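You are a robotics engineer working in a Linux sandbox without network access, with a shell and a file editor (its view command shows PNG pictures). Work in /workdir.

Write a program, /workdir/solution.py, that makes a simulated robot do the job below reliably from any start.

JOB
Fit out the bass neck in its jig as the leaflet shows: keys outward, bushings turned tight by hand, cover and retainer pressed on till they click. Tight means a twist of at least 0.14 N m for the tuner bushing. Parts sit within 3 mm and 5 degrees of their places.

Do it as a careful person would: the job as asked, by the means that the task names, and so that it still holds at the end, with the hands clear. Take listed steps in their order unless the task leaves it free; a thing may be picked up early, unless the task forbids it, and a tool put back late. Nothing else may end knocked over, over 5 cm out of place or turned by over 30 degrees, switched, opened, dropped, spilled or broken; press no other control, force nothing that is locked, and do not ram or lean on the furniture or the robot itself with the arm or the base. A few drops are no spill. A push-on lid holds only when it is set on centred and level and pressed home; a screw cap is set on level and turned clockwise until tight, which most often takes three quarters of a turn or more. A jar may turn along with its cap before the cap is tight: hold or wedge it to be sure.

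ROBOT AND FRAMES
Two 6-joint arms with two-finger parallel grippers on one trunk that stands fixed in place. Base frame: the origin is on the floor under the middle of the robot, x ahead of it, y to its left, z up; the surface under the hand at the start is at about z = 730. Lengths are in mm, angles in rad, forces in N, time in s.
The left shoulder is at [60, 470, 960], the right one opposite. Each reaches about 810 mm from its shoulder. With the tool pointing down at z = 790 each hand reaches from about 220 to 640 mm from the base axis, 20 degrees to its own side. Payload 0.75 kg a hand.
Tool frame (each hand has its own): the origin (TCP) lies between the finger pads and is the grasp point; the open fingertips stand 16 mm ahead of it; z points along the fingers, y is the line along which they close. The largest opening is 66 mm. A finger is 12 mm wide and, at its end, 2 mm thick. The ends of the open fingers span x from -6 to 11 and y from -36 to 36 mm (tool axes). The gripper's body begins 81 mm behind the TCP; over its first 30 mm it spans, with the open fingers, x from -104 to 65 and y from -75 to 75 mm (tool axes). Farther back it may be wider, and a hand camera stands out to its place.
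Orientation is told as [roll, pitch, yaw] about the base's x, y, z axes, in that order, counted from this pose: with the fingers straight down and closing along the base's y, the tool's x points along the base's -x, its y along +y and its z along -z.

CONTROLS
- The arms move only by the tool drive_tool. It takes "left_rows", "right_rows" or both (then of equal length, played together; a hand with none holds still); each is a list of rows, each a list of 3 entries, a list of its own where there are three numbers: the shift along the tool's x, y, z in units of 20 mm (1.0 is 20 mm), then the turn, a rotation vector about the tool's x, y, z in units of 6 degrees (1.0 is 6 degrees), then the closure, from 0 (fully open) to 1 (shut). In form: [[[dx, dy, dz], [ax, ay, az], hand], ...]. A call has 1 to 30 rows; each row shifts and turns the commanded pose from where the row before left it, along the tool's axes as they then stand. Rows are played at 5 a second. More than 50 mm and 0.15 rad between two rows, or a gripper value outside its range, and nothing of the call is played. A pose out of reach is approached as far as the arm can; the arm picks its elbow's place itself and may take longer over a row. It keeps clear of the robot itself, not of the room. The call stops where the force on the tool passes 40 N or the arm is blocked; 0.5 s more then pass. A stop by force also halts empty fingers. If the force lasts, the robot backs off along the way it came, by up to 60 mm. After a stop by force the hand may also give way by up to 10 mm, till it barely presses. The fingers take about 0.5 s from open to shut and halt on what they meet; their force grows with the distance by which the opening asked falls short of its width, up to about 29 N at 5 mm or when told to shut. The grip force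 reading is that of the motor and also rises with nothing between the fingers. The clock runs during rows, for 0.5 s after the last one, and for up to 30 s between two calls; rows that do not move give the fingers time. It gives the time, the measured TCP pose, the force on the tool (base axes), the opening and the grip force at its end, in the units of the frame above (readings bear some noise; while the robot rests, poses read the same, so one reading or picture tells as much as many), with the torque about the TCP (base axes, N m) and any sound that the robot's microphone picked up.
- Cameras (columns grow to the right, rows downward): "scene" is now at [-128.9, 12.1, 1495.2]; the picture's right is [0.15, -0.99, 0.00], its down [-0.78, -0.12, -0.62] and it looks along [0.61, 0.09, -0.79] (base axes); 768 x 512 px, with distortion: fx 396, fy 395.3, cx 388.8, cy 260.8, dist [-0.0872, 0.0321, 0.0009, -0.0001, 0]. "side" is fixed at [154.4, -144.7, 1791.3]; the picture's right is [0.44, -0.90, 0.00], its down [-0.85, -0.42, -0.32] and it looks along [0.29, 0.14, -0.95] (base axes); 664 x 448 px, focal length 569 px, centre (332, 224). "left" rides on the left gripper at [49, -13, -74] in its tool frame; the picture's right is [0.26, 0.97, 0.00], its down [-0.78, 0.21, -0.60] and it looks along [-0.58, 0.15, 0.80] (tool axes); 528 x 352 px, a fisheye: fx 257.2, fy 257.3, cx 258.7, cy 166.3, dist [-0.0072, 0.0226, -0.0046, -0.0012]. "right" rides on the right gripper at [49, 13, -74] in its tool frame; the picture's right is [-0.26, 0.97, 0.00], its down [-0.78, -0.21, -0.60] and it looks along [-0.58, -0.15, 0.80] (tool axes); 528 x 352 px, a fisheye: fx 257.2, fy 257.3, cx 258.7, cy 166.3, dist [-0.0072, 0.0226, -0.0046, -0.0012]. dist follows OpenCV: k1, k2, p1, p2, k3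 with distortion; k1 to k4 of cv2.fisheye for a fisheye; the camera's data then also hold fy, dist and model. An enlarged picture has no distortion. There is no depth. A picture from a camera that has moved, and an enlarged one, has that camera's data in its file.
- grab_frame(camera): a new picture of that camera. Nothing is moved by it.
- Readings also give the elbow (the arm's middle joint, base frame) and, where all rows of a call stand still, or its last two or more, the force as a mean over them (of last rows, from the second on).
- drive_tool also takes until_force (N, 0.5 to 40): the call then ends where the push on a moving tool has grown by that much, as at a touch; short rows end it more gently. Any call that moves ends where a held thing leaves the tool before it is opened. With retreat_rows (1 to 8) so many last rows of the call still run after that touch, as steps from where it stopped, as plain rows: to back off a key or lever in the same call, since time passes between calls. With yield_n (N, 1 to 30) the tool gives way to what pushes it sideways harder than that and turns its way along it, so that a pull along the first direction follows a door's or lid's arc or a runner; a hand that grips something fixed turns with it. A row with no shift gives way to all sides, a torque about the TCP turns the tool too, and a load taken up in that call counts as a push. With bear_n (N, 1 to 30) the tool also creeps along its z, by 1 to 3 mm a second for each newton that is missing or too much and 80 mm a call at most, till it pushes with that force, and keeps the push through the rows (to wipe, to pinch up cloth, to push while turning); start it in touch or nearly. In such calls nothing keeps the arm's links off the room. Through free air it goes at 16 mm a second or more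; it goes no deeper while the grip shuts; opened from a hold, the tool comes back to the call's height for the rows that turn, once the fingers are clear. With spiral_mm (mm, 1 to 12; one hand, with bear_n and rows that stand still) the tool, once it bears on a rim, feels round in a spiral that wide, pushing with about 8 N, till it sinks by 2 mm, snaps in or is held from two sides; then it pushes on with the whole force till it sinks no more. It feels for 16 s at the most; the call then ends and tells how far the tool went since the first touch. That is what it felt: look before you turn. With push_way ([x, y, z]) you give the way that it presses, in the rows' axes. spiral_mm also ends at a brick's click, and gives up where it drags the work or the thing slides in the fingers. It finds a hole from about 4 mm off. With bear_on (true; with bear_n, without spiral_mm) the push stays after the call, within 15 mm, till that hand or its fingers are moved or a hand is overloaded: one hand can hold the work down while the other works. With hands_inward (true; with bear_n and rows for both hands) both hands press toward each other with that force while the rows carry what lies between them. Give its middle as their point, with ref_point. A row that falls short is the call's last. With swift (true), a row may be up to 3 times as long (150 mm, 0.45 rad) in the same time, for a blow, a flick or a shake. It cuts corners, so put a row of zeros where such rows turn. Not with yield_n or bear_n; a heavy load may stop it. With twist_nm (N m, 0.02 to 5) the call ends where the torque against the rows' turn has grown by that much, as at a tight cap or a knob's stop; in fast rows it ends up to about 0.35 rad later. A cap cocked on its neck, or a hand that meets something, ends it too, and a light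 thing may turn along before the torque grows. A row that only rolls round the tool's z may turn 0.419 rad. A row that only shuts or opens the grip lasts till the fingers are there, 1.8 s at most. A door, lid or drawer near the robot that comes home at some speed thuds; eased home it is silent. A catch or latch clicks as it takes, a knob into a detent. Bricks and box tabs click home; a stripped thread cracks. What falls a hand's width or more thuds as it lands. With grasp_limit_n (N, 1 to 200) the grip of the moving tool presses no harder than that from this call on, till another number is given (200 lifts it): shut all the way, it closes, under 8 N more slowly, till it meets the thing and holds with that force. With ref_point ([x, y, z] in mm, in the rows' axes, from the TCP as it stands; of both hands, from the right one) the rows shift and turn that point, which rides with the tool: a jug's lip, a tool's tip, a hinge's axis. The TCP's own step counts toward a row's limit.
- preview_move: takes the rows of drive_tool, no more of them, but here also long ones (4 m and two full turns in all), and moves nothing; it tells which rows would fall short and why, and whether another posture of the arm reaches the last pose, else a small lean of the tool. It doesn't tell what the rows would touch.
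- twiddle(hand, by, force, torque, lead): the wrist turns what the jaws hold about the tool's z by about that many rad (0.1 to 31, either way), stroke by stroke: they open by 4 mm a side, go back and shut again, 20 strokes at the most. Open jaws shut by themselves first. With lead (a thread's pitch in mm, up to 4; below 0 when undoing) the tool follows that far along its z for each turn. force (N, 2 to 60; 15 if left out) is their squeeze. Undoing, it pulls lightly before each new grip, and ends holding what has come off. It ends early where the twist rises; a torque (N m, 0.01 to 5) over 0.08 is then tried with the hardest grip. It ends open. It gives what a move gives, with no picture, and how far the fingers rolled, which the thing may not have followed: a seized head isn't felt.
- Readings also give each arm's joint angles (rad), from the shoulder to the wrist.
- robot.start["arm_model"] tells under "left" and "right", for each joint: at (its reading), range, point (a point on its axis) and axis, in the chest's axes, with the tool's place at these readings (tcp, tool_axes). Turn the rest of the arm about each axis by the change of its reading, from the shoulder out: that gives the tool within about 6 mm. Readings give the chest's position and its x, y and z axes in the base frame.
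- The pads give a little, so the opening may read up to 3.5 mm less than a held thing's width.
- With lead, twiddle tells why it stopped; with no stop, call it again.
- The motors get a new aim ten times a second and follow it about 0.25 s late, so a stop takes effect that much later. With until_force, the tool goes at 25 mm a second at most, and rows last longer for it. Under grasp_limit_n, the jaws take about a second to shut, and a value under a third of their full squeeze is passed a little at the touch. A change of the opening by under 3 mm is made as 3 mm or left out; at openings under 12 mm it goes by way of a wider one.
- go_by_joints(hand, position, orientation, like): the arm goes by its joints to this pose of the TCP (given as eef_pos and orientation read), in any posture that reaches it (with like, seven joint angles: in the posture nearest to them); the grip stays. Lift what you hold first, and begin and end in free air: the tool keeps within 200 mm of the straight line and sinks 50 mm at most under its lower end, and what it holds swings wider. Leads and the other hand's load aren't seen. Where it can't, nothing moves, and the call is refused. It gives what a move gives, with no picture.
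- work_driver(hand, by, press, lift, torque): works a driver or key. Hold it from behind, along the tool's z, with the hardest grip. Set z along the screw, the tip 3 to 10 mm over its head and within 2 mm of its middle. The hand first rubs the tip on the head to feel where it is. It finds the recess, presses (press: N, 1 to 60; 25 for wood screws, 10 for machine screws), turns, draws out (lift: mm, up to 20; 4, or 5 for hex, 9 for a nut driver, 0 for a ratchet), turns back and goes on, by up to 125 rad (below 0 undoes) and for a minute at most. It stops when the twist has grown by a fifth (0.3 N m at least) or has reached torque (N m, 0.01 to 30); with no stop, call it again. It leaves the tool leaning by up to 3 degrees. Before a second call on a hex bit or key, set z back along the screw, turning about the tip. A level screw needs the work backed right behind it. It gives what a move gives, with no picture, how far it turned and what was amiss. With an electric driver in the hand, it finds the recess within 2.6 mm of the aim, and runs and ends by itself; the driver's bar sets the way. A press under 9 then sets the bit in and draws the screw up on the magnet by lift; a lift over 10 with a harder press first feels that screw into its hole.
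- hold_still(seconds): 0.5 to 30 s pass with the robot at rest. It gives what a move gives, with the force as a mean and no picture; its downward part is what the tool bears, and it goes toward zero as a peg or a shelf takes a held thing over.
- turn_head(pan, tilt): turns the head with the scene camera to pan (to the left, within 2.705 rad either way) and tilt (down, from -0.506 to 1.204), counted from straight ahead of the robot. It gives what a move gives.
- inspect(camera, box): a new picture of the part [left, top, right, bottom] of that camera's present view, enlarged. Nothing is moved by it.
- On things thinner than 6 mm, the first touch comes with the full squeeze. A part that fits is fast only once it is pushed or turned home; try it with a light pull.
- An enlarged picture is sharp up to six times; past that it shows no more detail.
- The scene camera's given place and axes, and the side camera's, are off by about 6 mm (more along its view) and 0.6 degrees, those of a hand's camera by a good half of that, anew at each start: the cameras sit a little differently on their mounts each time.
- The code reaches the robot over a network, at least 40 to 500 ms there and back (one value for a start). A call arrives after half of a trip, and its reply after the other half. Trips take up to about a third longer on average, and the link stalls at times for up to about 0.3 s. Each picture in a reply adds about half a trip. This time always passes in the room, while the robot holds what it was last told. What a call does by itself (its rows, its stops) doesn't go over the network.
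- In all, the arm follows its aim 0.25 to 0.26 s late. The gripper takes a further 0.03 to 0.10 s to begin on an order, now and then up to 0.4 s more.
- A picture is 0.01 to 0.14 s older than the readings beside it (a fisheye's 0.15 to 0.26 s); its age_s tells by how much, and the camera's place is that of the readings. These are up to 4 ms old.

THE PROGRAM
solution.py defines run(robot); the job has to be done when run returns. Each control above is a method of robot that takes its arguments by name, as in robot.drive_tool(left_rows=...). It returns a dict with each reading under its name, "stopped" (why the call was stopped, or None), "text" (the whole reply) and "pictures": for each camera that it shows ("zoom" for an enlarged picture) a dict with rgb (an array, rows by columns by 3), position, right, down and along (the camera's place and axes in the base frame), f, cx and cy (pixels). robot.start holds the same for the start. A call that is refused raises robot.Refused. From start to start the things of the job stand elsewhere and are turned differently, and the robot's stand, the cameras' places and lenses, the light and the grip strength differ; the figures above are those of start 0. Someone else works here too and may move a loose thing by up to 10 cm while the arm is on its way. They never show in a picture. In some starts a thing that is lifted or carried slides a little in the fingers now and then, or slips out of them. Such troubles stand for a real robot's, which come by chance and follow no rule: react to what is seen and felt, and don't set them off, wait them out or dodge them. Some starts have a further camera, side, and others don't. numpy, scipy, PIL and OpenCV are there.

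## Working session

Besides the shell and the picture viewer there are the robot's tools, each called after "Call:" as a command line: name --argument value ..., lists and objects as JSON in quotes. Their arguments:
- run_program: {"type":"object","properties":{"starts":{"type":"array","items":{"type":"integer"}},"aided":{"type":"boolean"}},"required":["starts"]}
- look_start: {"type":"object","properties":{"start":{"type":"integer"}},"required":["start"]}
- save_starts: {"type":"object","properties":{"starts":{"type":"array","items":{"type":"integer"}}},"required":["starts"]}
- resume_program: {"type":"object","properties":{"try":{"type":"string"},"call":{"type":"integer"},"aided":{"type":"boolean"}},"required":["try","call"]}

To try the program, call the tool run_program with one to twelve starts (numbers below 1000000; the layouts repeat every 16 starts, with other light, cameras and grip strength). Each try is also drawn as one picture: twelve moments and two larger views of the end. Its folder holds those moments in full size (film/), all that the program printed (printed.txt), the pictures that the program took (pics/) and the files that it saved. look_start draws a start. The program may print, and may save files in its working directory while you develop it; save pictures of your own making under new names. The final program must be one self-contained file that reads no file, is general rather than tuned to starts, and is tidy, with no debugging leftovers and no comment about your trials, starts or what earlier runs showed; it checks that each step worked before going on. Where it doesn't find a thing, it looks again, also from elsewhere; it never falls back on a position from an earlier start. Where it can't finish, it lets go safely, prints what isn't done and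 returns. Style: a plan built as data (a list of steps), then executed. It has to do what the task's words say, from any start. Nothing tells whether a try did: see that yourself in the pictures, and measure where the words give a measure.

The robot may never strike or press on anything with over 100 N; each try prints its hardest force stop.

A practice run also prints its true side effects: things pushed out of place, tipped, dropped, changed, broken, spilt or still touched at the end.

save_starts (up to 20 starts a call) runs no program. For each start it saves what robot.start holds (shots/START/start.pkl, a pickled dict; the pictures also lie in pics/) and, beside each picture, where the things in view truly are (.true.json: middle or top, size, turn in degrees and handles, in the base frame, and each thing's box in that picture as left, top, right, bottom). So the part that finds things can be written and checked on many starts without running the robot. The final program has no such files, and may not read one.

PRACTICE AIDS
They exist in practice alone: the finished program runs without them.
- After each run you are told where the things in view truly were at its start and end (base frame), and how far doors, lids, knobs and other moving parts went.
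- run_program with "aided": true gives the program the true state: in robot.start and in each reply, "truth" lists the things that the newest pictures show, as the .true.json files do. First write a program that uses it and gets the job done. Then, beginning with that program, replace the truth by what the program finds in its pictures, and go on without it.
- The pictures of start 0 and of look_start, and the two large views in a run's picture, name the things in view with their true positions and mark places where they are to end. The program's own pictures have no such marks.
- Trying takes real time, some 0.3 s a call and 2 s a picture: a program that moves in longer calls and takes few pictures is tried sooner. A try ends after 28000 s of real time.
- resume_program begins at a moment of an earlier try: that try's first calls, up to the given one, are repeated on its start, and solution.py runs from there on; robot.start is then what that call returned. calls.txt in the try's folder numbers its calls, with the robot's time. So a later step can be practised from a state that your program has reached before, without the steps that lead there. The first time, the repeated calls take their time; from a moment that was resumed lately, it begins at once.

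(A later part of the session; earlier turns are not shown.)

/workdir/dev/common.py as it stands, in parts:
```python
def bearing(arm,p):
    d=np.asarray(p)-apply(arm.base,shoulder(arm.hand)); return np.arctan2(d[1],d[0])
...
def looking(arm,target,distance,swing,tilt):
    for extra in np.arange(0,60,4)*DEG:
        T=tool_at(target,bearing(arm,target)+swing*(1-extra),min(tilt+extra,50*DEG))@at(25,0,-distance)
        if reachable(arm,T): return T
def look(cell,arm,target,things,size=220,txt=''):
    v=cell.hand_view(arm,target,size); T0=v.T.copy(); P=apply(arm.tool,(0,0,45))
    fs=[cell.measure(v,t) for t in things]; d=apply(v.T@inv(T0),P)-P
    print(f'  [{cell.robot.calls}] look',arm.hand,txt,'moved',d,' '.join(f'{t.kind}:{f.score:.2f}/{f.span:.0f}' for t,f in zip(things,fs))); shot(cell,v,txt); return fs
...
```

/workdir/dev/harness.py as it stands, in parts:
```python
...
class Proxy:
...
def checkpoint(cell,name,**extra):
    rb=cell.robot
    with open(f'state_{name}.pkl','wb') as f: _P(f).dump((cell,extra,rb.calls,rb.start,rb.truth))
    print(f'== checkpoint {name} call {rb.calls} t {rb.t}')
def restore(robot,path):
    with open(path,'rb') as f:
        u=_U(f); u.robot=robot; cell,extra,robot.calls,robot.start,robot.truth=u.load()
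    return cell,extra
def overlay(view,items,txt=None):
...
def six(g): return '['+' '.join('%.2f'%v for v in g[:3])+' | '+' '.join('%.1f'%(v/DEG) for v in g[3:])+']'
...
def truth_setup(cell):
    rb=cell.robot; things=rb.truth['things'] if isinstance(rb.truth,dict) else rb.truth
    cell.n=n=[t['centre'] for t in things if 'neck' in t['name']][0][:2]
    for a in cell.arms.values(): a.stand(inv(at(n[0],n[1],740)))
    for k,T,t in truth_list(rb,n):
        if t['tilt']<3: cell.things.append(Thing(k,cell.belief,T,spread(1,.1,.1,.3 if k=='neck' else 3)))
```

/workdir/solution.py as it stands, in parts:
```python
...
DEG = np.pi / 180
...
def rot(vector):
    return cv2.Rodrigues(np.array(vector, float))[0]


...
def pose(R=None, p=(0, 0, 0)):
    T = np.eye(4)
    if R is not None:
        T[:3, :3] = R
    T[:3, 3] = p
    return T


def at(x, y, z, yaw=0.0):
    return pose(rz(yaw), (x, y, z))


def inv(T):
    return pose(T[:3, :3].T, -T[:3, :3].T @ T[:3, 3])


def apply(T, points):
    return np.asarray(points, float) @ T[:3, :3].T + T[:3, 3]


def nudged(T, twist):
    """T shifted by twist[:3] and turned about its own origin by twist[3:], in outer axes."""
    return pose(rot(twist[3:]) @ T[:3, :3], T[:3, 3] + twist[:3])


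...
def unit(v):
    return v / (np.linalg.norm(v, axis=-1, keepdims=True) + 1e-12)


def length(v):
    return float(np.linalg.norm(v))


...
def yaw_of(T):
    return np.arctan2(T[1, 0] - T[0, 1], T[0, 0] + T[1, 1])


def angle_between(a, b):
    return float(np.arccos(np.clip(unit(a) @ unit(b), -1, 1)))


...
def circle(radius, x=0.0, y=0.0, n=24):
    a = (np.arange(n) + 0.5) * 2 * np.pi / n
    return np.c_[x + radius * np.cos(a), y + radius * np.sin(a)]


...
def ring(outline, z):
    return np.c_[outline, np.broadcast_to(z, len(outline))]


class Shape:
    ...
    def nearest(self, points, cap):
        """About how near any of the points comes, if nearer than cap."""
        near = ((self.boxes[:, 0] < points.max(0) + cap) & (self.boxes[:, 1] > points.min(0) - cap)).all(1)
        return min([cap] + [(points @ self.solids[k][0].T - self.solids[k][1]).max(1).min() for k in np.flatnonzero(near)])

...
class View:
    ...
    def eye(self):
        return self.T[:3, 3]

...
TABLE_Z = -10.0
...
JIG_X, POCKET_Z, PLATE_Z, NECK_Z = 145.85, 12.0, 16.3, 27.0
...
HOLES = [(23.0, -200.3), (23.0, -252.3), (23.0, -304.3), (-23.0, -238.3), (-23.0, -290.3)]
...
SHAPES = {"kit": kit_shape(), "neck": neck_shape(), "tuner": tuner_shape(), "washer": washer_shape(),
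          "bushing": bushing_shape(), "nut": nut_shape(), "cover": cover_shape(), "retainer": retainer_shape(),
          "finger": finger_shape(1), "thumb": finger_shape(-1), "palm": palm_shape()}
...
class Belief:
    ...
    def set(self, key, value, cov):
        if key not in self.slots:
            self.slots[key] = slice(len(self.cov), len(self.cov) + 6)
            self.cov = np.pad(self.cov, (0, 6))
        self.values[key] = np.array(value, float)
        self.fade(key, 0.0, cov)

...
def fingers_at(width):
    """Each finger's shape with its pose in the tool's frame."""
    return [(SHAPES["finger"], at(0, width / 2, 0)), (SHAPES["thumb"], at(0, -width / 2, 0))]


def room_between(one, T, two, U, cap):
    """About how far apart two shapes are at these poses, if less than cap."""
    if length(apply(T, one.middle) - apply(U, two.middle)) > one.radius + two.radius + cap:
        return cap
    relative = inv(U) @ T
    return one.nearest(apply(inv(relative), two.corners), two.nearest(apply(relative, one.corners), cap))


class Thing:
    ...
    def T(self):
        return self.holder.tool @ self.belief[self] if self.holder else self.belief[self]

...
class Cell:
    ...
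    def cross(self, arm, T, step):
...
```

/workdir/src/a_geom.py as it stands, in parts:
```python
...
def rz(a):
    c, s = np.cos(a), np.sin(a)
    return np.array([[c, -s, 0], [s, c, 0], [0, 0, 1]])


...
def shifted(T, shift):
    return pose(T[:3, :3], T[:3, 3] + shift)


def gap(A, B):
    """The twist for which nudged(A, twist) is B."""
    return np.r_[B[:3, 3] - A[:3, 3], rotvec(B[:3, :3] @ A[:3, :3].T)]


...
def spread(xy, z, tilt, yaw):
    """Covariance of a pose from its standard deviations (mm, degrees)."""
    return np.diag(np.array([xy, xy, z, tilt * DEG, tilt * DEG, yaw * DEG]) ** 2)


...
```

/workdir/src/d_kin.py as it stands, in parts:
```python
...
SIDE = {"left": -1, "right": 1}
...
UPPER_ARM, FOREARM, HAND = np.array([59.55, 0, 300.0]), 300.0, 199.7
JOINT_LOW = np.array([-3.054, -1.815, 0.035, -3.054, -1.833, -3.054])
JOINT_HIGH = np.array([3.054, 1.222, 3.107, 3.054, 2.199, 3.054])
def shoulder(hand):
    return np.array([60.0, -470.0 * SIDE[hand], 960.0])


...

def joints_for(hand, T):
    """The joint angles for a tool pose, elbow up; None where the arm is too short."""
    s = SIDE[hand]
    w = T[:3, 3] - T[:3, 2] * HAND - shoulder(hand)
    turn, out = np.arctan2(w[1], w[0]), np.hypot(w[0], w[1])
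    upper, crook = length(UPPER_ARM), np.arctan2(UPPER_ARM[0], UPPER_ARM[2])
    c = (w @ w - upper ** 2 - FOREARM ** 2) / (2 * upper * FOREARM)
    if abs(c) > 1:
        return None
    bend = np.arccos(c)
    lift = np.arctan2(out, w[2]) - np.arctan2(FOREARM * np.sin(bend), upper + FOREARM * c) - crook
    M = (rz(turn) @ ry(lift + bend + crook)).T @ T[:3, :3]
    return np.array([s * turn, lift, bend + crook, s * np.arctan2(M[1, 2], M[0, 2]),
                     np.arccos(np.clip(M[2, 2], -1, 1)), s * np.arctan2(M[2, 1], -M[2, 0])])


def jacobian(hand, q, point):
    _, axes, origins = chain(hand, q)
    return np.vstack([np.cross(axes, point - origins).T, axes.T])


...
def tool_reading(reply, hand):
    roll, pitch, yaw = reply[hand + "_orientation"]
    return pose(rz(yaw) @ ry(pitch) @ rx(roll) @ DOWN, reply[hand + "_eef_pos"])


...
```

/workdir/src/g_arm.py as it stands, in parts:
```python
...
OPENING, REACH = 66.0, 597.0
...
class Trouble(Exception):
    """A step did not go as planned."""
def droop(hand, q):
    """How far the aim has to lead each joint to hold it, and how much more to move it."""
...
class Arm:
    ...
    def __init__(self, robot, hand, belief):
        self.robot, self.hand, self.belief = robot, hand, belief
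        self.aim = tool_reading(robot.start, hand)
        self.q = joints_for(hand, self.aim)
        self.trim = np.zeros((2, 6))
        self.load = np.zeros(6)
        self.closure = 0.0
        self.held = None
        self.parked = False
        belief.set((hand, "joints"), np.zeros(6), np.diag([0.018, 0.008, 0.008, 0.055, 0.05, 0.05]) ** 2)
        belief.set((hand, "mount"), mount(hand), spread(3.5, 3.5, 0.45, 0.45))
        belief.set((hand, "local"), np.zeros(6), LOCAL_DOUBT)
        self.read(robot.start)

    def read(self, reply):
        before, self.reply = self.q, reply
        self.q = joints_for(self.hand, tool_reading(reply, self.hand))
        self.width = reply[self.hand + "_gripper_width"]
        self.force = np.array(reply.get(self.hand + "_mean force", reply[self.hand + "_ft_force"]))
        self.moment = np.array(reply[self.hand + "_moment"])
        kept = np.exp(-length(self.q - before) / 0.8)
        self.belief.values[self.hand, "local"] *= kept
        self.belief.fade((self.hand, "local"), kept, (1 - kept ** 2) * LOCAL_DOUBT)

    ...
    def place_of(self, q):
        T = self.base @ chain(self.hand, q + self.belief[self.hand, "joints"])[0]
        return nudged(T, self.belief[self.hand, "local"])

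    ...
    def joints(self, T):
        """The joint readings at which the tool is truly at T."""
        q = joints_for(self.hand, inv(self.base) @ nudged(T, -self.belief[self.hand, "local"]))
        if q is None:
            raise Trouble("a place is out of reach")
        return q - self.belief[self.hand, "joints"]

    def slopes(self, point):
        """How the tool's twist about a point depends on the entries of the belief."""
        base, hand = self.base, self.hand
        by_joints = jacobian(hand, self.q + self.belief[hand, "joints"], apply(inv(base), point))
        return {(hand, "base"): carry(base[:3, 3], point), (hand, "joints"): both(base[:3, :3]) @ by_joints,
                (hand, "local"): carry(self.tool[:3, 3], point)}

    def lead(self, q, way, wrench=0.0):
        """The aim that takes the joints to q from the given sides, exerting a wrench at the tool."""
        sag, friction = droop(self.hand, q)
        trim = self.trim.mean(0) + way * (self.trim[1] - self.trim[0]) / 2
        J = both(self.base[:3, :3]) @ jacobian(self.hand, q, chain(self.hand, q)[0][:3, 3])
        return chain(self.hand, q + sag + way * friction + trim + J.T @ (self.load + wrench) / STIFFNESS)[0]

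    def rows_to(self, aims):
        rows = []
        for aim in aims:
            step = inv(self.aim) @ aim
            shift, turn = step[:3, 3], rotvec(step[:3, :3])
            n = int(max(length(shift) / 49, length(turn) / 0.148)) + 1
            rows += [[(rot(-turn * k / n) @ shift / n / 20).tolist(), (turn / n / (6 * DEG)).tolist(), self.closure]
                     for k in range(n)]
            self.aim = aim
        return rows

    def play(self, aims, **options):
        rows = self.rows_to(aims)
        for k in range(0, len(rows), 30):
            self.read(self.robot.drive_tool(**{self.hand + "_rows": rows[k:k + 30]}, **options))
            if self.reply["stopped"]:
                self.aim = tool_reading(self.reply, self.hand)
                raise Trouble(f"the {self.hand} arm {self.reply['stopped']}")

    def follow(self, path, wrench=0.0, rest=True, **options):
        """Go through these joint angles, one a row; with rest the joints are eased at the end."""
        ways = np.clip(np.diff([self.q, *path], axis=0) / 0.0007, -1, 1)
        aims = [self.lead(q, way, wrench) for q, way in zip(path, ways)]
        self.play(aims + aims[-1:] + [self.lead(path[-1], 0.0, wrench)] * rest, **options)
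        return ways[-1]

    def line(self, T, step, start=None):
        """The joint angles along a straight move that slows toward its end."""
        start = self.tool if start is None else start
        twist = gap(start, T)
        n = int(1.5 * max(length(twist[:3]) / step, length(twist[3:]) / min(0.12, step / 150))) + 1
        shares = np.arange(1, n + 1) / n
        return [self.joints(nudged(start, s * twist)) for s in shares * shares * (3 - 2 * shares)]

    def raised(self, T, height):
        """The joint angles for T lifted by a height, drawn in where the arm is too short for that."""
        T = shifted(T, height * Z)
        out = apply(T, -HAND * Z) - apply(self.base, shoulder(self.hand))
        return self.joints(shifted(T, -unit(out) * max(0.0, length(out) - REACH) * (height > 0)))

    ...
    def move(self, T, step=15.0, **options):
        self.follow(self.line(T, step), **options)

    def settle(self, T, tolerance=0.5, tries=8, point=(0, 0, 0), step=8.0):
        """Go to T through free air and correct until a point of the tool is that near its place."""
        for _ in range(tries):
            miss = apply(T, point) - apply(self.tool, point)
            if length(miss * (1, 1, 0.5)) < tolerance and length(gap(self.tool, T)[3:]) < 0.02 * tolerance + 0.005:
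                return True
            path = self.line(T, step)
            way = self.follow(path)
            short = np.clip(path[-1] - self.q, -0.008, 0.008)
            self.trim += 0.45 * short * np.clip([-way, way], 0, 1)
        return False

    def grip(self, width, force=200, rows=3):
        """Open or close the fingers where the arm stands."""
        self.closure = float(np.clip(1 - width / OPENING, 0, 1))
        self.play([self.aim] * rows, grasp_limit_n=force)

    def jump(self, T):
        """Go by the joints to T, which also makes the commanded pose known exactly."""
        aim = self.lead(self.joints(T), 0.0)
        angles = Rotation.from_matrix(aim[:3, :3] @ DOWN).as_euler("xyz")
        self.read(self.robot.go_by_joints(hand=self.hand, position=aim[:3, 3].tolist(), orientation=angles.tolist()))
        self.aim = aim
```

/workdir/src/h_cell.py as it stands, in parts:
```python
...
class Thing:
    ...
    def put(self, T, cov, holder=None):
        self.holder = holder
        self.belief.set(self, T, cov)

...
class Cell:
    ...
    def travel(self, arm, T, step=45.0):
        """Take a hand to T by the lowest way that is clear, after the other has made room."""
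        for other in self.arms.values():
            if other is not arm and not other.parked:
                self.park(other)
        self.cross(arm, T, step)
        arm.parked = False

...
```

View /tmp/a.png

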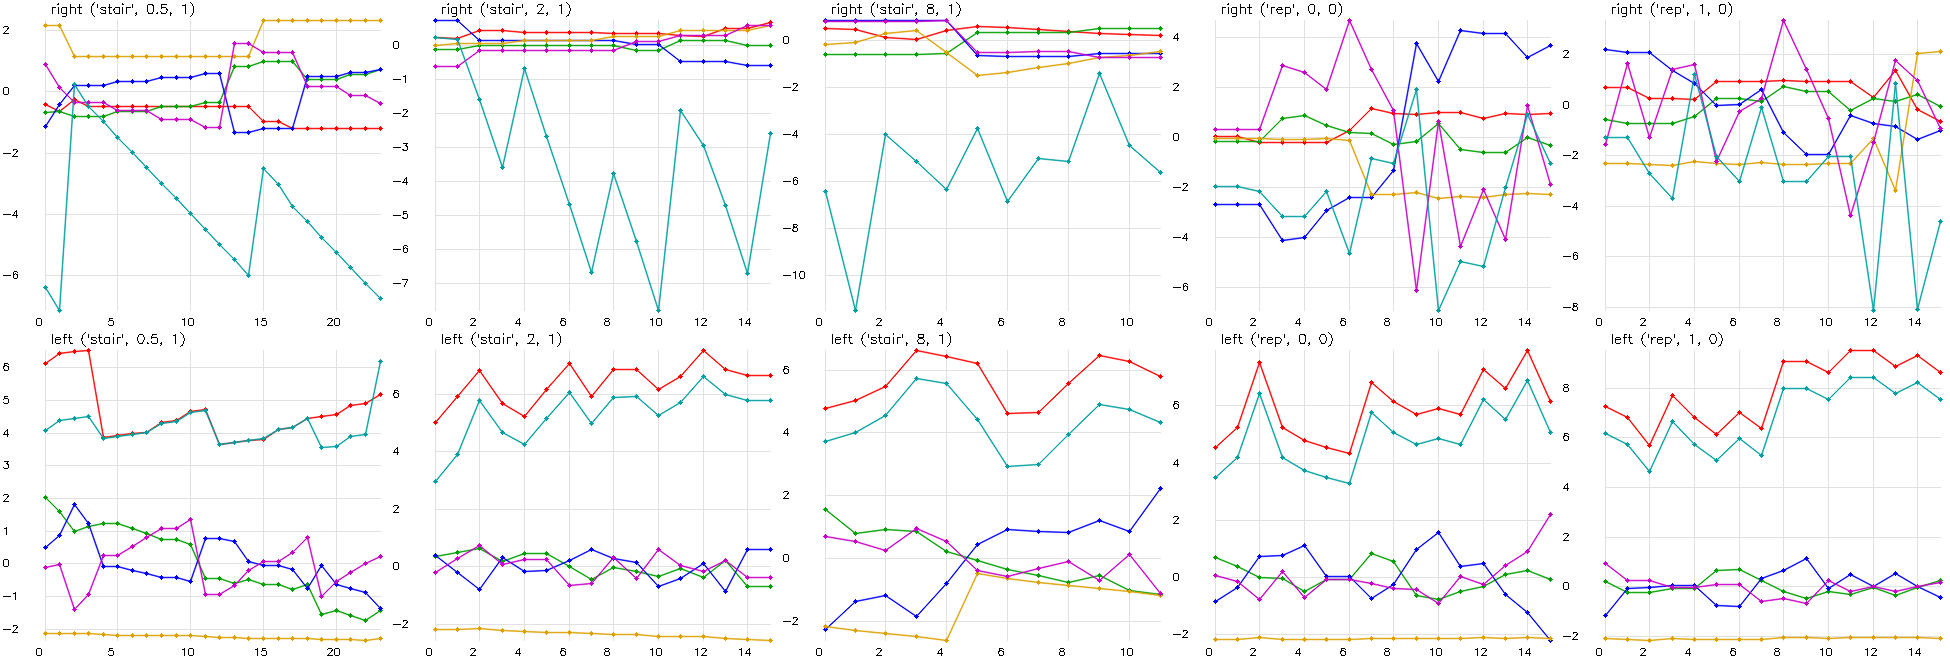

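```bash
cd /workdir; cat > dev/e3.py <<'E'
def run(robot):
    cell,_=restore(Proxy(robot),'/workdir/runs/016_start5/state_cal.pkl')
    a=cell.arms['left']; rng=np.random.default_rng(0); log=[]
    for k in (1,2):
        p=np.array([(100,200,250)[k],(300,200,100)[k],100.]); T=looking(a,p,0,0.3,0.3)
        cell.travel(a,T); q0=a.joints(T); sag,fr=droop(a.hand,q0); R=rz(bearing(a,p))
        for mode,(how,d,shares) in enumerate((('T',(0,0,25),(1,1,.5,0)),('T',(10,8,25),(1,1,.6,.3,.1,0)),('T',(-15,8,25),(1,1,.6,.3,.1,0)),('T',(-15,8,25),(1,1,.7,.5,.4,.3,.2,.15,.1,.05,0)),
             ('J',(-10,6,12),(1,1,.5,0)),('J',(-10,6,12),(1,1,.7,.5,.4,.3,.2,.15,.1,.05,0)))):
            q1=a.joints(shifted(T,R@np.array(d,float))); E=[]; Q=[]
            for n in range(10):
                q=q0+rng.normal(size=6)*.001; way=np.sign(q0-q1)
                if how=='T': aims=[shifted(a.lead(q,0.),R@np.array(d,float)*s) for s in shares]
                else: aims=[a.lead(q+(q1-q0)*s,-way if i<2 else way) for i,s in enumerate(shares)]
                a.play(aims); g=gap(a.place_of(q),a.tool); E.append(np.r_[g[:3]@R,g[3:]@R*1000]); Q.append((a.q-q)*1000)
            print(k,mode,how,((q1-q0)*1000).round(),'mean',np.mean(E,0)[:3],'sd',np.std(E,0,ddof=1).round(1),'q sd',np.std(Q,0,ddof=1).round(1))
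E
dev/mk dev/common.py dev/e3.py
```

```text
(no output)
```

Call:
resume_program --try "016_start5" --call 33

```text
start 5: the program ran to its end; ended at 348 s after 122 calls; force stops 0; side effects: none; picture: runs/019_start5/film.png
truly, at the start (base frame, mm): bass neck middle [344.0, 45.0, 753.0], turned -90.0 degrees; bass tuner middle [626.0, 381.0, 766.0], turned 45.0 degrees; tuner washer middle [416.0, 275.0, 749.0], turned -90.0 degrees; bass tuner middle [590.0, 278.0, 766.0], turned -90.0 degrees; tuner washer middle [416.0, 219.0, 749.0], turned -90.0 degrees; bass tuner middle [590.0, 216.0, 766.0], turned -90.0 degrees; tuner washer middle [416.0, 163.0, 749.0], turned -90.0 degrees; bass tuner middle [590.0, 154.0, 766.0], turned -90.0 degrees; tuner washer middle [416.0, 107.0, 749.0], turned -90.0 degrees; bass tuner middle [590.0, 92.0, 766.0], turned -90.0 degrees; tuner washer middle [416.0, 51.0, 749.0], turned -90.0 degrees; bone nut middle [358.0, -315.0, 744.0], turned 92.0 degrees; tuner bushing middle [405.0, -327.0, 748.0], turned -4.0 degrees; tuner bushing middle [453.0, -403.0, 748.0], turned -90.0 degrees; tuner bushing middle [504.0, -376.0, 748.0], turned 120.0 degrees; tuner bushing middle [541.0, -403.0, 748.0], turned -90.0 degrees
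truly, at the end (base frame, mm): bass neck middle [344.0, 45.0, 753.0], turned -90.0 degrees; bass tuner middle [626.0, 381.0, 766.0], turned 45.0 degrees; tuner washer middle [416.0, 275.0, 749.0], turned -90.0 degrees; bass tuner middle [590.0, 278.0, 766.0], turned -90.0 degrees; tuner washer middle [416.0, 219.0, 749.0], turned -90.0 degrees; bass tuner middle [590.0, 216.0, 766.0], turned -90.0 degrees; tuner washer middle [416.0, 163.0, 749.0], turned -90.0 degrees; bass tuner middle [590.0, 154.0, 766.0], turned -90.0 degrees; tuner washer middle [416.0, 107.0, 749.0], turned -90.0 degrees; bass tuner middle [590.0, 92.0, 766.0], turned -90.0 degrees; tuner washer middle [416.0, 51.0, 749.0], turned -90.0 degrees; bone nut middle [358.0, -315.0, 744.0], turned 92.0 degrees; tuner bushing middle [405.0, -327.0, 748.0], turned -4.0 degrees; tuner bushing middle [453.0, -403.0, 748.0], turned -90.0 degrees; tuner bushing middle [504.0, -376.0, 748.0], turned 120.0 degrees; tuner bushing middle [541.0, -403.0, 748.0], turned -90.0 degrees
1 0 T [ -0. -44. -21.  11.  64. -15.] mean [ 3.88 -0.67 11.58] sd [0.9 0.9 0.8 1.3 2.  3.2] q sd [2.  1.9 3.7 3.  2.8 5.8]
1 1 T [-19. -16. -69.  21.  82. -42.] mean [ 4.44  0.48 10.91] sd [1.  0.3 0.9 1.1 2.7 1.7] q sd [0.7 2.1 4.5 1.7 2.9 2.4]
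1 2 T [-17. -87.  53.  13.  31. -29.] mean [-0.18  0.85  8.03] sd [0.5 0.5 0.5 1.  1.9 1.8] q sd [1.4 2.1 3.2 1.8 3.2 3. ]
1 3 T [-17. -87.  53.  13.  31. -29.] mean [0.56 0.62 8.48] sd [0.3 0.5 0.5 2.4 1.2 1.2] q sd [1.6 1.1 1.7 4.3 2.1 4.7]
1 4 J [-13. -50.  41.   7.   8. -18.] mean [ 0.43 -0.43 -0.07] sd [1.  0.8 0.7 1.8 2.1 2.6] q sd [1.4 3.7 4.7 3.4 3.1 4.7]
1 5 J [-13. -50.  41.   7.   8. -18.] mean [0.47 0.17 0.93] sd [0.5 0.7 1.  2.6 2.4 1.5] q sd [1.6 2.8 2.9 4.6 3.  4.5]
2 0 T [ -0. -33. -26.   5.  58.  -9.] mean [ 2.8  -0.19  8.11] sd [1.1 1.3 1.7 1.5 3.6 1.6] q sd [2.3 1.5 5.5 2.1 3.4 2.4]
2 1 T [ -16.    8. -102.   12.   92.  -31.] mean [3.54 2.32 7.57] sd [0.8 0.4 1.4 1.9 2.  1.8] q sd [0.9 2.  4.6 2.4 3.1 2.4]
2 2 T [-14. -91.  83.   5.   7. -17.] mean [ 1.23  2.62 12.49] sd [0.8 0.5 0.9 2.2 2.3 1.5] q sd [1.4 2.7 3.1 2.8 2.9 3.1]
2 3 T [-14. -91.  83.   5.   7. -17.] mean [ 1.86  3.14 13.59] sd [0.9 0.8 1.  0.9 2.5 1.1] q sd [1.7 4.  7.1 1.7 5.3 2.7]
2 4 J [-11. -55.  62.   3.  -8. -11.] mean [-0.17  2.19  3.18] sd [0.6 1.4 1.  1.6 2.7 2.2] q sd [2.7 3.  5.3 2.5 5.2 3.7]
2 5 J [-11. -55.  62.   3.  -8. -11.] mean [-0.17  3.3   4.24] sd [0.9 0.5 0.4 2.2 2.5 1.6] q sd [0.8 3.  5.4 2.6 3.7 2.2]
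```

```bash
cd /workdir
cat > dev/sub.py <<'E'
def sub(f,a,b):
    f='/workdir/'+f; s=open(f).read(); assert s.count(a)==1,(f,a,s.count(a)); open(f,'w').write(s.replace(a,b))
def cut(f,a,b,new):
    """replace from marker a up to (not including) marker b (None = end)"""
    f='/workdir/'+f; s=open(f).read(); assert s.count(a)==1,(f,a,s.count(a)); i=s.index(a); j=len(s) if b is None else s.index(b,i+1); open(f,'w').write(s[:i]+new+s[j:])
E
python - <<'E'
exec(open('/workdir/dev/sub.py').read())
cut('src/d_kin.py','def joints_for','def jacobian','''def joints_for(hand, T):
    """The joint angles for tool poses, elbow up, and how far each wrist is from the shoulder."""
    s, R = SIDE[hand], T[..., :3, :3]
    w = T[..., :3, 3] - R[..., 2] * HAND - shoulder(hand)
    turn, out = np.arctan2(w[..., 1], w[..., 0]), np.hypot(w[..., 0], w[..., 1])
    stretch, upper, crook = np.hypot(out, w[..., 2]), length(UPPER_ARM), np.arctan2(UPPER_ARM[0], UPPER_ARM[2])
    bend = np.arccos(np.clip((stretch ** 2 - upper ** 2 - FOREARM ** 2) / (2 * upper * FOREARM), -1, 1))
    slope = np.arctan2(out, w[..., 2]) + np.arctan2(upper * np.sin(bend), FOREARM + upper * np.cos(bend))
    c, d, e, f = (v[..., None] for v in (np.cos(turn), np.sin(turn), np.cos(slope), np.sin(slope)))
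    radial, second = c * R[..., 0, :] + d * R[..., 1, :], c * R[..., 1, :] - d * R[..., 0, :]
    first, third = e * radial - f * R[..., 2, :], f * radial + e * R[..., 2, :]
    return np.stack([s * turn, slope - bend - crook, bend + crook, s * np.arctan2(second[..., 2], first[..., 2]),
                     np.arccos(np.clip(third[..., 2], -1, 1)), s * np.arctan2(third[..., 1], -third[..., 0])], -1), stretch


''')
sub('src/g_arm.py','self.q = joints_for(hand, self.aim)','self.q = joints_for(hand, self.aim)[0]')
sub('src/g_arm.py','self.q = joints_for(self.hand, tool_reading(reply, self.hand))','self.q = joints_for(self.hand, tool_reading(reply, self.hand))[0]')
cut('src/g_arm.py','        q = joints_for(self.hand, inv(self.base)','    def slopes','''        q, stretch = joints_for(self.hand, inv(self.base) @ nudged(T, -self.belief[self.hand, "local"]))
        if stretch > REACH + 8:
            raise Trouble("a place is out of reach")
        return q - self.belief[self.hand, "joints"]

    def strain(self, T):
        """How awkward these tool poses are for the arm: 0 for easy, inf for out of reach."""
        q, stretch = joints_for(self.hand, inv(self.base) @ T)
        q = q - self.belief[self.hand, "joints"]
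        slack = np.minimum(np.minimum(q - JOINT_LOW, JOINT_HIGH - q).min(-1), q[..., 4] - 0.15)
        cost = (np.maximum(0, stretch - 560) / 40) ** 2 + (np.maximum(0, 0.5 - slack) / 0.4) ** 2 + 0.05 * q[..., 3] ** 2
        return np.where((stretch < REACH - 2) & (slack > 0.15), cost + 0.01 * q[..., 5] ** 2, np.inf)

''')
sub('src/g_arm.py','self.trim = np.zeros((2, 6))','self.trim = np.zeros(6)')
sub('src/g_arm.py','''        trim = self.trim.mean(0) + way * (self.trim[1] - self.trim[0]) / 2
''','')
sub('src/g_arm.py','way * friction + trim +','way * friction + self.trim +')
sub('src/g_arm.py','''        self.belief.values[self.hand, "local"] *= kept
''','''        self.trim *= kept
        self.belief.values[self.hand, "local"] *= kept
''')
cut('src/g_arm.py','    def play(','    def raised','''    def play(self, aims, **options):
        """Play the rows through these aims; True if a stop that was asked for ended them."""
        rows = self.rows_to(aims)
        for k in range(0, len(rows), 30):
            self.read(self.robot.drive_tool(**{self.hand + "_rows": rows[k:k + 30]}, **options))
            if self.reply["stopped"]:
                self.aim, self.synced = tool_reading(self.reply, self.hand), False
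                if "as was asked" not in self.reply["stopped"]:
                    raise Trouble(f"the {self.hand} arm {self.reply['stopped']}")
                return True
        return False

    def follow(self, path, wrench=0.0, rest=True, **options):
        """Go through these joint angles, one a row; with rest the joints are eased at the end."""
        ways = np.clip(np.diff([self.q, *path], axis=0) / 0.001, -1, 1)
        aims = [self.lead(q, way, wrench) for q, way in zip(path, ways)]
        return self.play(aims + aims[-1:] + [self.lead(path[-1], 0.0, wrench)] * rest, **options)

    def line(self, T, step, start=None):
        """The joint angles along a straight move, with so many millimetres to a row."""
        start = self.tool if start is None else start
        twist = gap(start, T)
        n = int(max(length(twist[:3]) / step, length(twist[3:]) / min(0.12, step / 150))) + 1
        return [self.joints(nudged(start, k / n * twist)) for k in range(1, n + 1)]

''')
cut('src/g_arm.py','    def settle(','    def grip','''    def settle(self, T, tolerance=0.7, tries=5, point=(0, 0, 0)):
        """Get a point of the tool to its place at T, by short runs from above that unstick the joints."""
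        q = self.joints(T)
        inward = unit((apply(self.base, shoulder(self.hand)) - T[:3, 3]) * (1, 1, 0))
        back = self.joints(shifted(T, 5 * inward + 4 * np.cross(Z, inward) + 8 * Z))
        for n in range(tries + 1):
            miss = apply(T, point) - apply(self.tool, point)
            if n == tries or (length(miss * (1, 1, 0.5)) < tolerance and length(gap(self.tool, T)[3:]) < 0.02):
                return length(miss[:2])
            self.follow([back + (q - back) * share for share in (0, 0.35, 0.7, 1)])
            self.trim += np.clip(q - self.q, -0.01, 0.01) / (n + 1.7)

''')
sub('src/g_arm.py','''        self.aim = aim
''' if False else '''orientation=angles.tolist()))
        self.aim = aim''','''orientation=angles.tolist()))
        self.aim, self.synced = aim, True''')
sub('src/g_arm.py','''        self.parked = False
''','''        self.parked = self.synced = False
''')
E
cat > src/i_plan.py <<'E'
# ------------------------------------------------------------------ regrasping

TIP = np.array([3.7, 0.0, 16.0])
TURNS = np.arange(24) * 15 * DEG


def across(turns):
    return [np.array([np.cos(a), np.sin(a), 0.0]) for a in turns]


class Pinch:
    """Two faces to hold a part by: their middle, the line across them, and how far the tips pass."""

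    def __init__(self, point, axis, width, depth, cost=0.0, corner=False):
        self.point, self.axis, self.width = np.array(point, float), axis, width
        self.depth, self.cost, self.corner = depth, cost, corner

    def tools(self):
        """The tool poses, in the part's frame, that make this pinch."""
        first = unit(np.cross(self.axis, np.cross(self.axis, Z if abs(self.axis[2]) < 0.9 else X)))
        for angle in np.arange(72) * 5 * DEG:
            z = rot(angle * self.axis) @ first
            R = np.c_[np.cross(self.axis, z), self.axis, z]
            if self.corner:
                down = R.T @ Z * np.sign(z[2])
                contact = TIP + 4.6 * X * np.clip(down[0] / 0.2, -1, 1) - self.depth * down
            else:
                contact = TIP - self.depth * Z
            yield pose(R, self.point - R @ contact)


def resting(shape, up):
    """The pose of a shape that rests on the plane z = 0 with this direction of its own upward."""
    up = unit(np.array(up, float))
    R = rot(unit(np.cross(up, Z) + 1e-9 * X) * angle_between(up, Z))
    return pose(R, -(R @ shape.middle) * (1, 1, 0) - Z * (shape.corners @ up).min())


class Kind:
    """How parts of one kind rest and can be held; drop is how far one may be let fall."""

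    def __init__(self, name, ups, pinches, drop=0.0):
        self.shape, self.drop = SHAPES[name], drop
        self.rests = [resting(self.shape, up) for up in ups]
        self.pinches = pinches
        self.cache = None

    @property
    def grips(self):
        """All tool poses round the part at which only the pads touch it, with their pinches."""
        if self.cache is None:
            grips = [(G, pinch) for pinch in self.pinches for G in pinch.tools()
                     if min(room_between(shape, G @ place, self.shape, np.eye(4), 1.0)
                            for shape, place in fingers_at(pinch.width + 1.5)) > 0]
            self.cache = np.array([G for G, _ in grips]), [pinch for _, pinch in grips]
        return self.cache


KINDS = {
    "tuner": Kind("tuner", [Z], [Pinch((0, 0, 33), axis, 9.2, 8) for axis in across(TURNS)]),
    "washer": Kind("washer", [Z, -Z], [Pinch((0, 0, 1), axis, 21.5, depth, cost, True) for axis in across(TURNS)
                                       for depth, cost in ((3.5, 0), (0.8, 0.5))], 3.5),
    "bushing": Kind("bushing", [Z, -Z], [Pinch((0, 0, 13.6), axis, 18.9, 3.5) for axis in across(TURNS[2::4])]),
    "nut": Kind("nut", [Z, -Z, Y, -Y], [Pinch((0, 0, 7), axis, 5, 1.5, 0, True) for axis in (Y, -Y)]
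                + [Pinch((0, 0, 5.5), axis, 45.3, 3, 0.3) for axis in (X, -X)]),
    "cover": Kind("cover", [Z, -Z], [Pinch((0, 0, 10.7), axis, 31.4, 2.5, 0, True) for axis in (Y, -Y)]),
    "retainer": Kind("retainer", [Z, -Z], [Pinch((0, 0, 14.2), axis, 16, 3.5) for axis in across(TURNS)]),
}
PALM_CORNERS = np.vstack([solid[2] for solid in SHAPES["palm"].solids])
TIP_CORNERS = np.array([[-1.5, 0, 16], [8.9, 0, 16]])


class Carry:
    """One hand takes a part by a grip and sets it down at a pose."""

    def __init__(self, arm, grip, pinch, goal, final):
        self.arm, self.grip, self.pinch, self.goal, self.final = arm, grip, pinch, goal, final


class Planner:
    """Finds the cheapest chain of carries that brings a part to one of its goals."""

    def __init__(self, cell, part):
        self.cell, self.part, self.kind = cell, part, KINDS[part.kind]
        self.grips, self.pinches = self.kind.grips
        self.arms = list(cell.arms.values())

    def costs(self, T, floor):
        """For each hand and grip, how awkward it is to hold the part at T above this floor."""
        slant = np.arccos(np.clip(-self.grips[:, :3, 2] @ T[2, :3], -1, 1))
        upright = np.flatnonzero(slant < 62 * DEG)
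        tools = T @ self.grips[upright]
        low = (tools[:, 2, :3] @ PALM_CORNERS.T).min(1) + tools[:, 2, 3]
        tips = (tools[:, 2, :3] @ TIP_CORNERS.T).min(1) + tools[:, 2, 3]
        costs = np.full((2, len(self.grips)), np.inf, np.float32)
        free = (low > min(floor, 0.0) - 1) & (tips > floor - self.kind.drop - 0.1)
        for row, arm in zip(costs, self.arms):
            row[upright[free]] = 1 + (slant[upright[free]] / (40 * DEG)) ** 2 + arm.strain(tools[free])
        return costs.ravel() + np.tile([pinch.cost for pinch in self.pinches], 2)

    def crowding(self, T, index, drop):
        """The cost of what stands near a grip on the part at T."""
        index %= len(self.grips)
        tool, width = T @ self.grips[index], self.pinches[index].width
        if min(self.cell.room(shifted(tool, drop * Z), opening, skip=[self.part], cap=1.0) for opening in (width, width + 6)) < -0.1:
            return np.inf
        room = self.cell.room(shifted(tool, 8 * Z), width + 10, skip=[self.part], cap=7.0)
        return np.inf if room < 1 else (1 - room / 7) ** 2 * 2

    def spots(self):
        """Level places with room for the part where it may be set down on its way."""
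        found = []
        for x, z in ((JIG_X, POCKET_Z), (66.0, 0.0), (0.0, 0.0)):
            for y in np.arange(-300.0, 101.0, 40.0):
                points = np.vstack([ring(circle(r, x, y, 16), z + 8.0) for r in (1.0, 12.0, 24.0)])
                around_it = min(thing.shape.nearest(apply(inv(thing.T), points), 8.0)
                                for thing in self.cell.things if thing is not self.part)
                if around_it > 6 and (z == 0 or y > -140):
                    found.append((x, y, z))
        return found

    def plan(self, goals, barred=()):
        """The first carry of the best chain."""
        part, kind = self.part, self.kind
        floor = apply(part.T, part.shape.corners)[:, 2].min()
        places = [part.T, *goals]
        table = [self.costs(T, min(floor, TABLE_Z)) for T in places]
        for index in barred:
            table[0][index] = np.inf
        chain = self.search(places, np.array(table), len(goals))
        if chain is None:
            for x, y, z in self.spots():
                for rest, turn in itertools.product(kind.rests, TURNS):
                    places.append(at(x, y, z, turn) @ rest)
                    table.append(self.costs(places[-1], z))
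            chain = self.search(places, np.array(table), len(goals))
        if chain is None:
            raise Trouble(f"no way is seen to carry the {part.kind}")
        index, place = chain[1][1], chain[1][0]
        arm, k = self.arms[index // len(self.grips)], index % len(self.grips)
        carry = Carry(arm, self.grips[k], self.pinches[k], places[place], place <= len(goals))
        carry.index, carry.count = index, len(chain) // 2
        return carry

    def search(self, places, table, goals):
        """The (place, grip) pairs of the cheapest chain; what stands around is checked as needed."""
        used = np.flatnonzero(np.isfinite(table).sum(0) > 1)
        table, checked = table[:, used], set()
        for _ in range(400 if len(used) else 0):
            to_go = [np.where((np.arange(len(places)) - 1) % len(places) < goals, 0, np.inf)]
            held = []
            while len(held) < 5 and not (held and np.isfinite(to_go[-1][0])):
                ends = np.flatnonzero(np.isfinite(to_go[-1]))
                if not len(ends):
                    return None
                held.append((table[ends] + to_go[-1][ends, None]).min(0))
                to_go.append((table + held[-1]).min(1))
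            if not np.isfinite(to_go[-1][0]):
                return None
            chain, place = [], 0
            for holding, rest in zip(held[::-1], to_go[-2::-1]):
                grip = np.argmin(table[place] + holding)
                chain += [(place, grip), (np.argmin(table[:, grip] + rest), grip)]
                place = chain[-1][0]
            fresh = [(k, pair) for k, pair in enumerate(chain) if (k % 2, pair) not in checked]
            if not fresh:
                return [(place, used[grip]) for place, grip in chain]
            for k, (place, grip) in fresh:
                table[place, grip] += self.crowding(places[place], used[grip], self.kind.drop * (k % 2))
                checked.add((k % 2, (place, grip)))
        return None
E
cat > /tmp/p.py <<'E'
exec(open('/workdir/dev/lib.py').read()); exec(open('/workdir/dev/harness.py').read())
class R: start=dict(t=0)
cell,_=restore(Proxy(R()),'/workdir/runs/016_start5/state_cal.pkl')
a=cell.arms['left']; q=np.array([.3,.4,1.5,.3,1.,-.7]); print(joints_for('left',chain('left',q)[0]))
homes=[at(JIG_X+x,y,POCKET_Z,0 if x>0 else np.pi) for x,y in HOLES]
t=time.time(); print(len(KINDS['tuner'].grips[0]),time.time()-t)
for p in [t for t in cell.things if t.kind=='tuner'][:3]:
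  for h in homes[::4]:
    T0=p.T.copy()
    while 1:
        t=time.time(); c=Planner(cell,p).plan([h]); U=p.T@c.grip; V=c.goal@c.grip
        print(c.arm.hand,c.count,c.goal[:3,3],round(yaw_of(c.goal)/DEG),'tilt',U[:3,2],V[:3,2],'cam',U[2,0].round(2),round(time.time()-t,1))
        cell.belief.values[p]=c.goal
        if c.final: break
    cell.belief.values[p]=T0
E
python /tmp/p.py
```

```text
Traceback (most recent call last):
  File "/tmp/p.py", line 3, in <module>
    cell,_=restore(Proxy(R()),'/workdir/runs/016_start5/state_cal.pkl')
                   ~~~~~^^^^^
  File "<string>", line 5, in __init__
AttributeError: 'R' object has no attribute 'Refused'
```

```bash
cd /workdir; sed -i 's/class R: start=dict(t=0)/class R: start=dict(t=0); Refused=None/' /tmp/p.py; python - <<'E'
exec(open('/workdir/dev/sub.py').read())
sub('dev/harness.py','''    return cell,extra''','''    for a in cell.arms.values():
        if a.trim.ndim==2: a.trim=np.zeros(6); a.synced=True
    return cell,extra''')
E
python /tmp/p.py
```

```text
(array([ 0.3,  0.4,  1.5,  0.3,  1. , -0.7]), np.float64(481.5801020303366))
988 2.4622323513031006
left 2 [ 46.19 -70.36   0.  ] 45 tilt [ 0.25  0.07 -0.97] [ 0.07 -0.25 -0.97] cam -0.26 0.3
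right 1 [ 168.85 -200.3    12.  ] 0 tilt [ 0.09  0.15 -0.98] [ 0.17  0.04 -0.98] cam -0.17 0.0
left 2 [ 46.19 -70.36   0.  ] 45 tilt [ 0.25  0.07 -0.97] [ 0.07 -0.25 -0.97] cam -0.26 0.3
right 1 [ 122.85 -290.3    12.  ] 180 tilt [-0.    0.09 -1.  ] [-0.06 -0.06 -1.  ] cam 0.09 0.0
left 2 [ 44.67 -53.31   0.  ] 0 tilt [ 0.12 -0.12 -0.98] [ 0.12 -0.12 -0.98] cam -0.17 0.3
right 1 [ 168.85 -200.3    12.  ] 0 tilt [ 0.12  0.12 -0.98] [ 0.12  0.12 -0.98] cam -0.17 0.0
left 2 [ 44.67 -53.31   0.  ] 0 tilt [ 0.12 -0.12 -0.98] [ 0.12 -0.12 -0.98] cam -0.17 0.3
right 1 [ 122.85 -290.3    12.  ] 180 tilt [ 0.15  0.09 -0.98] [-0.15 -0.09 -0.98] cam 0.17 0.0
left 2 [ 44.67 -53.31   0.  ] 0 tilt [ 0.12 -0.12 -0.98] [ 0.12 -0.12 -0.98] cam -0.17 0.3
right 1 [ 168.85 -200.3    12.  ] 0 tilt [ 0.12  0.12 -0.98] [ 0.12  0.12 -0.98] cam -0.17 0.0
left 2 [ 44.67 -53.31   0.  ] 0 tilt [ 0.12 -0.12 -0.98] [ 0.12 -0.12 -0.98] cam -0.17 0.3
right 1 [ 122.85 -290.3    12.  ] 180 tilt [ 0.15  0.09 -0.98] [-0.15 -0.09 -0.98] cam 0.17 0.0
```

```bash
cd /workdir; cat >> dev/common.py <<'E'
def named(cell,kind): return [t for t in cell.things if t.kind==kind]
def near_things(cell,p,first=(),r=110):
    return [cell.kit]+named(cell,'neck')+[t for t in first if t.kind!='neck']
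def report(arm,T,txt):
    print(f'  [{arm.robot.calls}]',txt,'miss',six(gap(T,arm.tool)),'F',arm.force,'M',arm.moment,'w',arm.width,arm.reply[arm.hand+'_finger_force'])
def pick(cell,part,c,force=200,slack=18,dz=0):
    a=c.arm; a.closure=max(0,1-(c.pinch.width+slack)/OPENING)
    cell.travel(a,shifted(part.T@c.grip,28*Z))
    for _ in range(2):
        T0=part.T.copy(); look(cell,a,part.centre,near_things(cell,0,[part]),txt='pre')
        print('     part moved',six(gap(T0,part.T)))
        m=a.settle(shifted(part.T@c.grip,12*Z),1.0,3)
    a.move(shifted(part.T@c.grip,dz*Z),5); report(a,part.T@c.grip,'down')
    a.grip(0,force,6); report(a,part.T@c.grip,'shut')
    H=inv(a.tool)@part.T; H[1,3]-=apply(H,c.pinch.point)[1]
    A=carry(apply(H,c.pinch.point),H[:3,3])
    part.put(H,A@np.diag([1,.3,1,2*DEG,4*DEG,3*DEG])**2@A.T,a); a.held=part
    a.move(shifted(a.tool,25*Z),6)
    look(cell,a,part.centre,near_things(cell,0,[part]),txt='held'); print('     in hand moved',six(gap(H,cell.belief[part])))
def release(cell,part,width,cov=None):
    a=part.holder; T=part.T; a.grip(width); a.held=None; part.put(T,spread(1,.7,2,3) if cov is None else cov)
def set_down(cell,part,c):
    a=c.arm; T=c.goal@inv(cell.belief[part]); cell.travel(a,shifted(T,15*Z))
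    a.move(shifted(T,-.5*Z),4); report(a,T,'set')
    release(cell,part,c.pinch.width+16); P=part.T; U=pose(c.goal[:3,:3],np.r_[P[:2,3],c.goal[2,3]]); part.put(U,spread(1.2,.1,.1,3))
    a.move(shifted(a.tool,30*Z),10)
    look(cell,a,part.centre,near_things(cell,0,[part]),txt='left'); print('     rests',six(gap(c.goal,part.T)))
E
cat > dev/e4.py <<'E'
def run(robot):
    cell,_=restore(Proxy(robot),'/workdir/runs/016_start5/state_cal.pkl')
    homes=[at(JIG_X+x,y,POCKET_Z,0 if x>0 else np.pi) for x,y in HOLES]
    part=named(cell,'tuner')[1]
    while 1:
        c=Planner(cell,part).plan(homes[:1]); pick(cell,part,c)
        if c.final: break
        set_down(cell,part,c)
    a=c.arm; aim=lambda h: shifted(c.goal,h*Z)@inv(cell.belief[part])
    cell.travel(a,aim(16)); look(cell,a,c.goal[:3,3],near_things(cell,0,[part]),txt='hover')
    print(a.settle(aim(7),.6,point=cell.belief[part][:3,3])); look(cell,a,c.goal[:3,3],near_things(cell,0,[part]),txt='hover'); report(a,aim(7),'hover')
    checkpoint(cell,'hover',part=part,c=c)
    a.move(aim(-1),3); report(a,aim(0),'down'); print(six(gap(c.goal,part.T)))
    look(cell,a,c.goal[:3,3],near_things(cell,0,[part]),txt='in'); print(six(gap(c.goal,part.T)))
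E
dev/mk dev/common.py dev/e4.py
```

```text
(no output)
```

Call:
resume_program --try "016_start5" --call 33

```text
start 5: the program ran to its end; ended at 154 s after 34 calls; force stops 0; side effects: bass tuner is still touched; picture: runs/020_start5/film.png
truly, at the start (base frame, mm): bass neck middle [344.0, 45.0, 753.0], turned -90.0 degrees; bass tuner middle [626.0, 381.0, 766.0], turned 45.0 degrees; tuner washer middle [416.0, 275.0, 749.0], turned -90.0 degrees; bass tuner middle [590.0, 278.0, 766.0], turned -90.0 degrees; tuner washer middle [416.0, 219.0, 749.0], turned -90.0 degrees; bass tuner middle [590.0, 216.0, 766.0], turned -90.0 degrees; tuner washer middle [416.0, 163.0, 749.0], turned -90.0 degrees; bass tuner middle [590.0, 154.0, 766.0], turned -90.0 degrees; tuner washer middle [416.0, 107.0, 749.0], turned -90.0 degrees; bass tuner middle [590.0, 92.0, 766.0], turned -90.0 degrees; tuner washer middle [416.0, 51.0, 749.0], turned -90.0 degrees; bone nut middle [358.0, -315.0, 744.0], turned 92.0 degrees; tuner bushing middle [405.0, -327.0, 748.0], turned -4.0 degrees; tuner bushing middle [453.0, -403.0, 748.0], turned -90.0 degrees; tuner bushing middle [504.0, -376.0, 748.0], turned 120.0 degrees; tuner bushing middle [541.0, -403.0, 748.0], turned -90.0 degrees
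truly, at the end (base frame, mm): bass neck middle [344.0, 45.0, 753.0], turned -90.0 degrees; bass tuner middle [626.0, 381.0, 766.0], turned 45.0 degrees; tuner washer middle [416.0, 275.0, 749.0], turned -90.0 degrees; bass tuner middle [536.0, -161.0, 781.0], turned -90.0 degrees; tuner washer middle [416.0, 219.0, 749.0], turned -90.0 degrees; bass tuner middle [590.0, 216.0, 766.0], turned -90.0 degrees; tuner washer middle [416.0, 163.0, 749.0], turned -90.0 degrees; bass tuner middle [590.0, 154.0, 766.0], turned -90.0 degrees; tuner washer middle [416.0, 107.0, 749.0], turned -90.0 degrees; bass tuner middle [590.0, 92.0, 766.0], turned -90.0 degrees; tuner washer middle [416.0, 51.0, 749.0], turned -90.0 degrees; bone nut middle [358.0, -315.0, 744.0], turned 92.0 degrees; tuner bushing middle [405.0, -327.0, 748.0], turned -4.0 degrees; tuner bushing middle [453.0, -403.0, 748.0], turned -90.0 degrees; tuner bushing middle [504.0, -376.0, 748.0], turned 120.0 degrees; tuner bushing middle [541.0, -403.0, 748.0], turned -90.0 degrees
  [35] look left pre moved [ 0.15  0.   -0.65] kit:0.85/87 neck:0.00/0 tuner:0.72/936
     part moved [-1.01 0.57 0.07 | -0.0 0.0 -0.2]
  [39] look left pre moved [ 0.13  0.   -0.04] kit:0.94/46 neck:0.00/0 tuner:0.72/999
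     part moved [-0.15 0.02 0.01 | 0.0 0.0 0.0]
  [40] down miss [0.35 -0.01 -0.20 | -0.0 -0.1 0.1] F [-4.5  1.3  0.9] M [-0.05 -0.11  0.05] w 27.0 0.1
  [41] shut miss [1.37 0.03 0.17 | 0.0 -0.5 0.0] F [-1.43  0.89  0.06] M [-0.05 -0.1   0.01] w 8.2 30.3
  [43] look left held moved [ 0.    0.01 -0.  ] kit:0.00/0 neck:0.00/0 tuner:0.66/664
     in hand moved [-0.18 -0.13 -0.42 | -0.4 -0.5 -0.2]
  [45] set miss [-0.25 -1.30 0.85 | 0.0 -0.2 0.0] F [-3.   5.5 -0.4] M [-0.14 -0.04  0.01] w 8.2 29.8
  [48] look left left moved [ 0.5  -0.34  0.5 ] kit:0.94/412 neck:0.83/406 tuner:0.69/927
     rests [0.35 -2.32 0.02 | -0.1 0.1 -0.2]
  [51] look right pre moved [ 0.76 -0.22 -0.01] kit:0.94/228 neck:0.87/402 tuner:0.67/1033
     part moved [0.05 -0.08 -0.10 | -0.0 -0.0 0.1]
  [53] look right pre moved [ 0.27 -0.08 -0.26] kit:0.93/227 neck:0.85/337 tuner:0.60/1030
     part moved [0.02 -0.03 -0.02 | -0.0 0.0 0.0]
  [54] down miss [0.74 1.05 1.56 | 0.2 -0.1 -0.1] F [-1.6 -4.1 -0.7] M [ 0.18 -0.03 -0.03] w 27.0 0.0
  [55] shut miss [1.41 1.49 1.43 | 0.5 -0.3 -0.1] F [ 1.88  3.9  -0.07] M [-0.13  0.1   0.  ] w 8.2 29.8
  [57] look right held moved [ 0.03 -0.03  0.01] kit:0.91/150 neck:0.87/205 tuner:0.64/896
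     in hand moved [-0.80 0.10 -0.15 | 0.1 -0.4 0.1]
  [59] look right hover moved [-0.19 -0.    0.23] kit:0.97/1471 neck:0.00/0 tuner:0.63/863
1.3769715876421091
  [65] look right hover moved [-0.24 -0.08 -0.03] kit:0.97/1417 neck:0.00/0 tuner:0.66/868
  [65] hover miss [-0.85 0.94 0.46 | 0.2 0.0 0.0] F [-1.  -1.1 -0.6] M [-0.08  0.08  0.01] w 8.2 30.2
== checkpoint hover call 65 t 151.2
  [66] down miss [0.43 0.74 3.45 | 0.2 -0.1 -0.1] F [-1.2 -1.   4.1] M [-0.19  0.12  0.02] w 8.2 30.0
[0.49 0.93 3.43 | 0.2 -0.1 -0.1]
  [67] look right in moved [-0.09 -0.    0.02] kit:0.97/1443 neck:0.00/0 tuner:0.66/802
[0.34 0.88 3.48 | 0.2 0.0 -0.1]
```

```bash
cd /workdir; dev/ov 020 35 67 5 380
```

```text
[35, 39, 43, 48, 51, 53, 57, 59, 65, 67]
```

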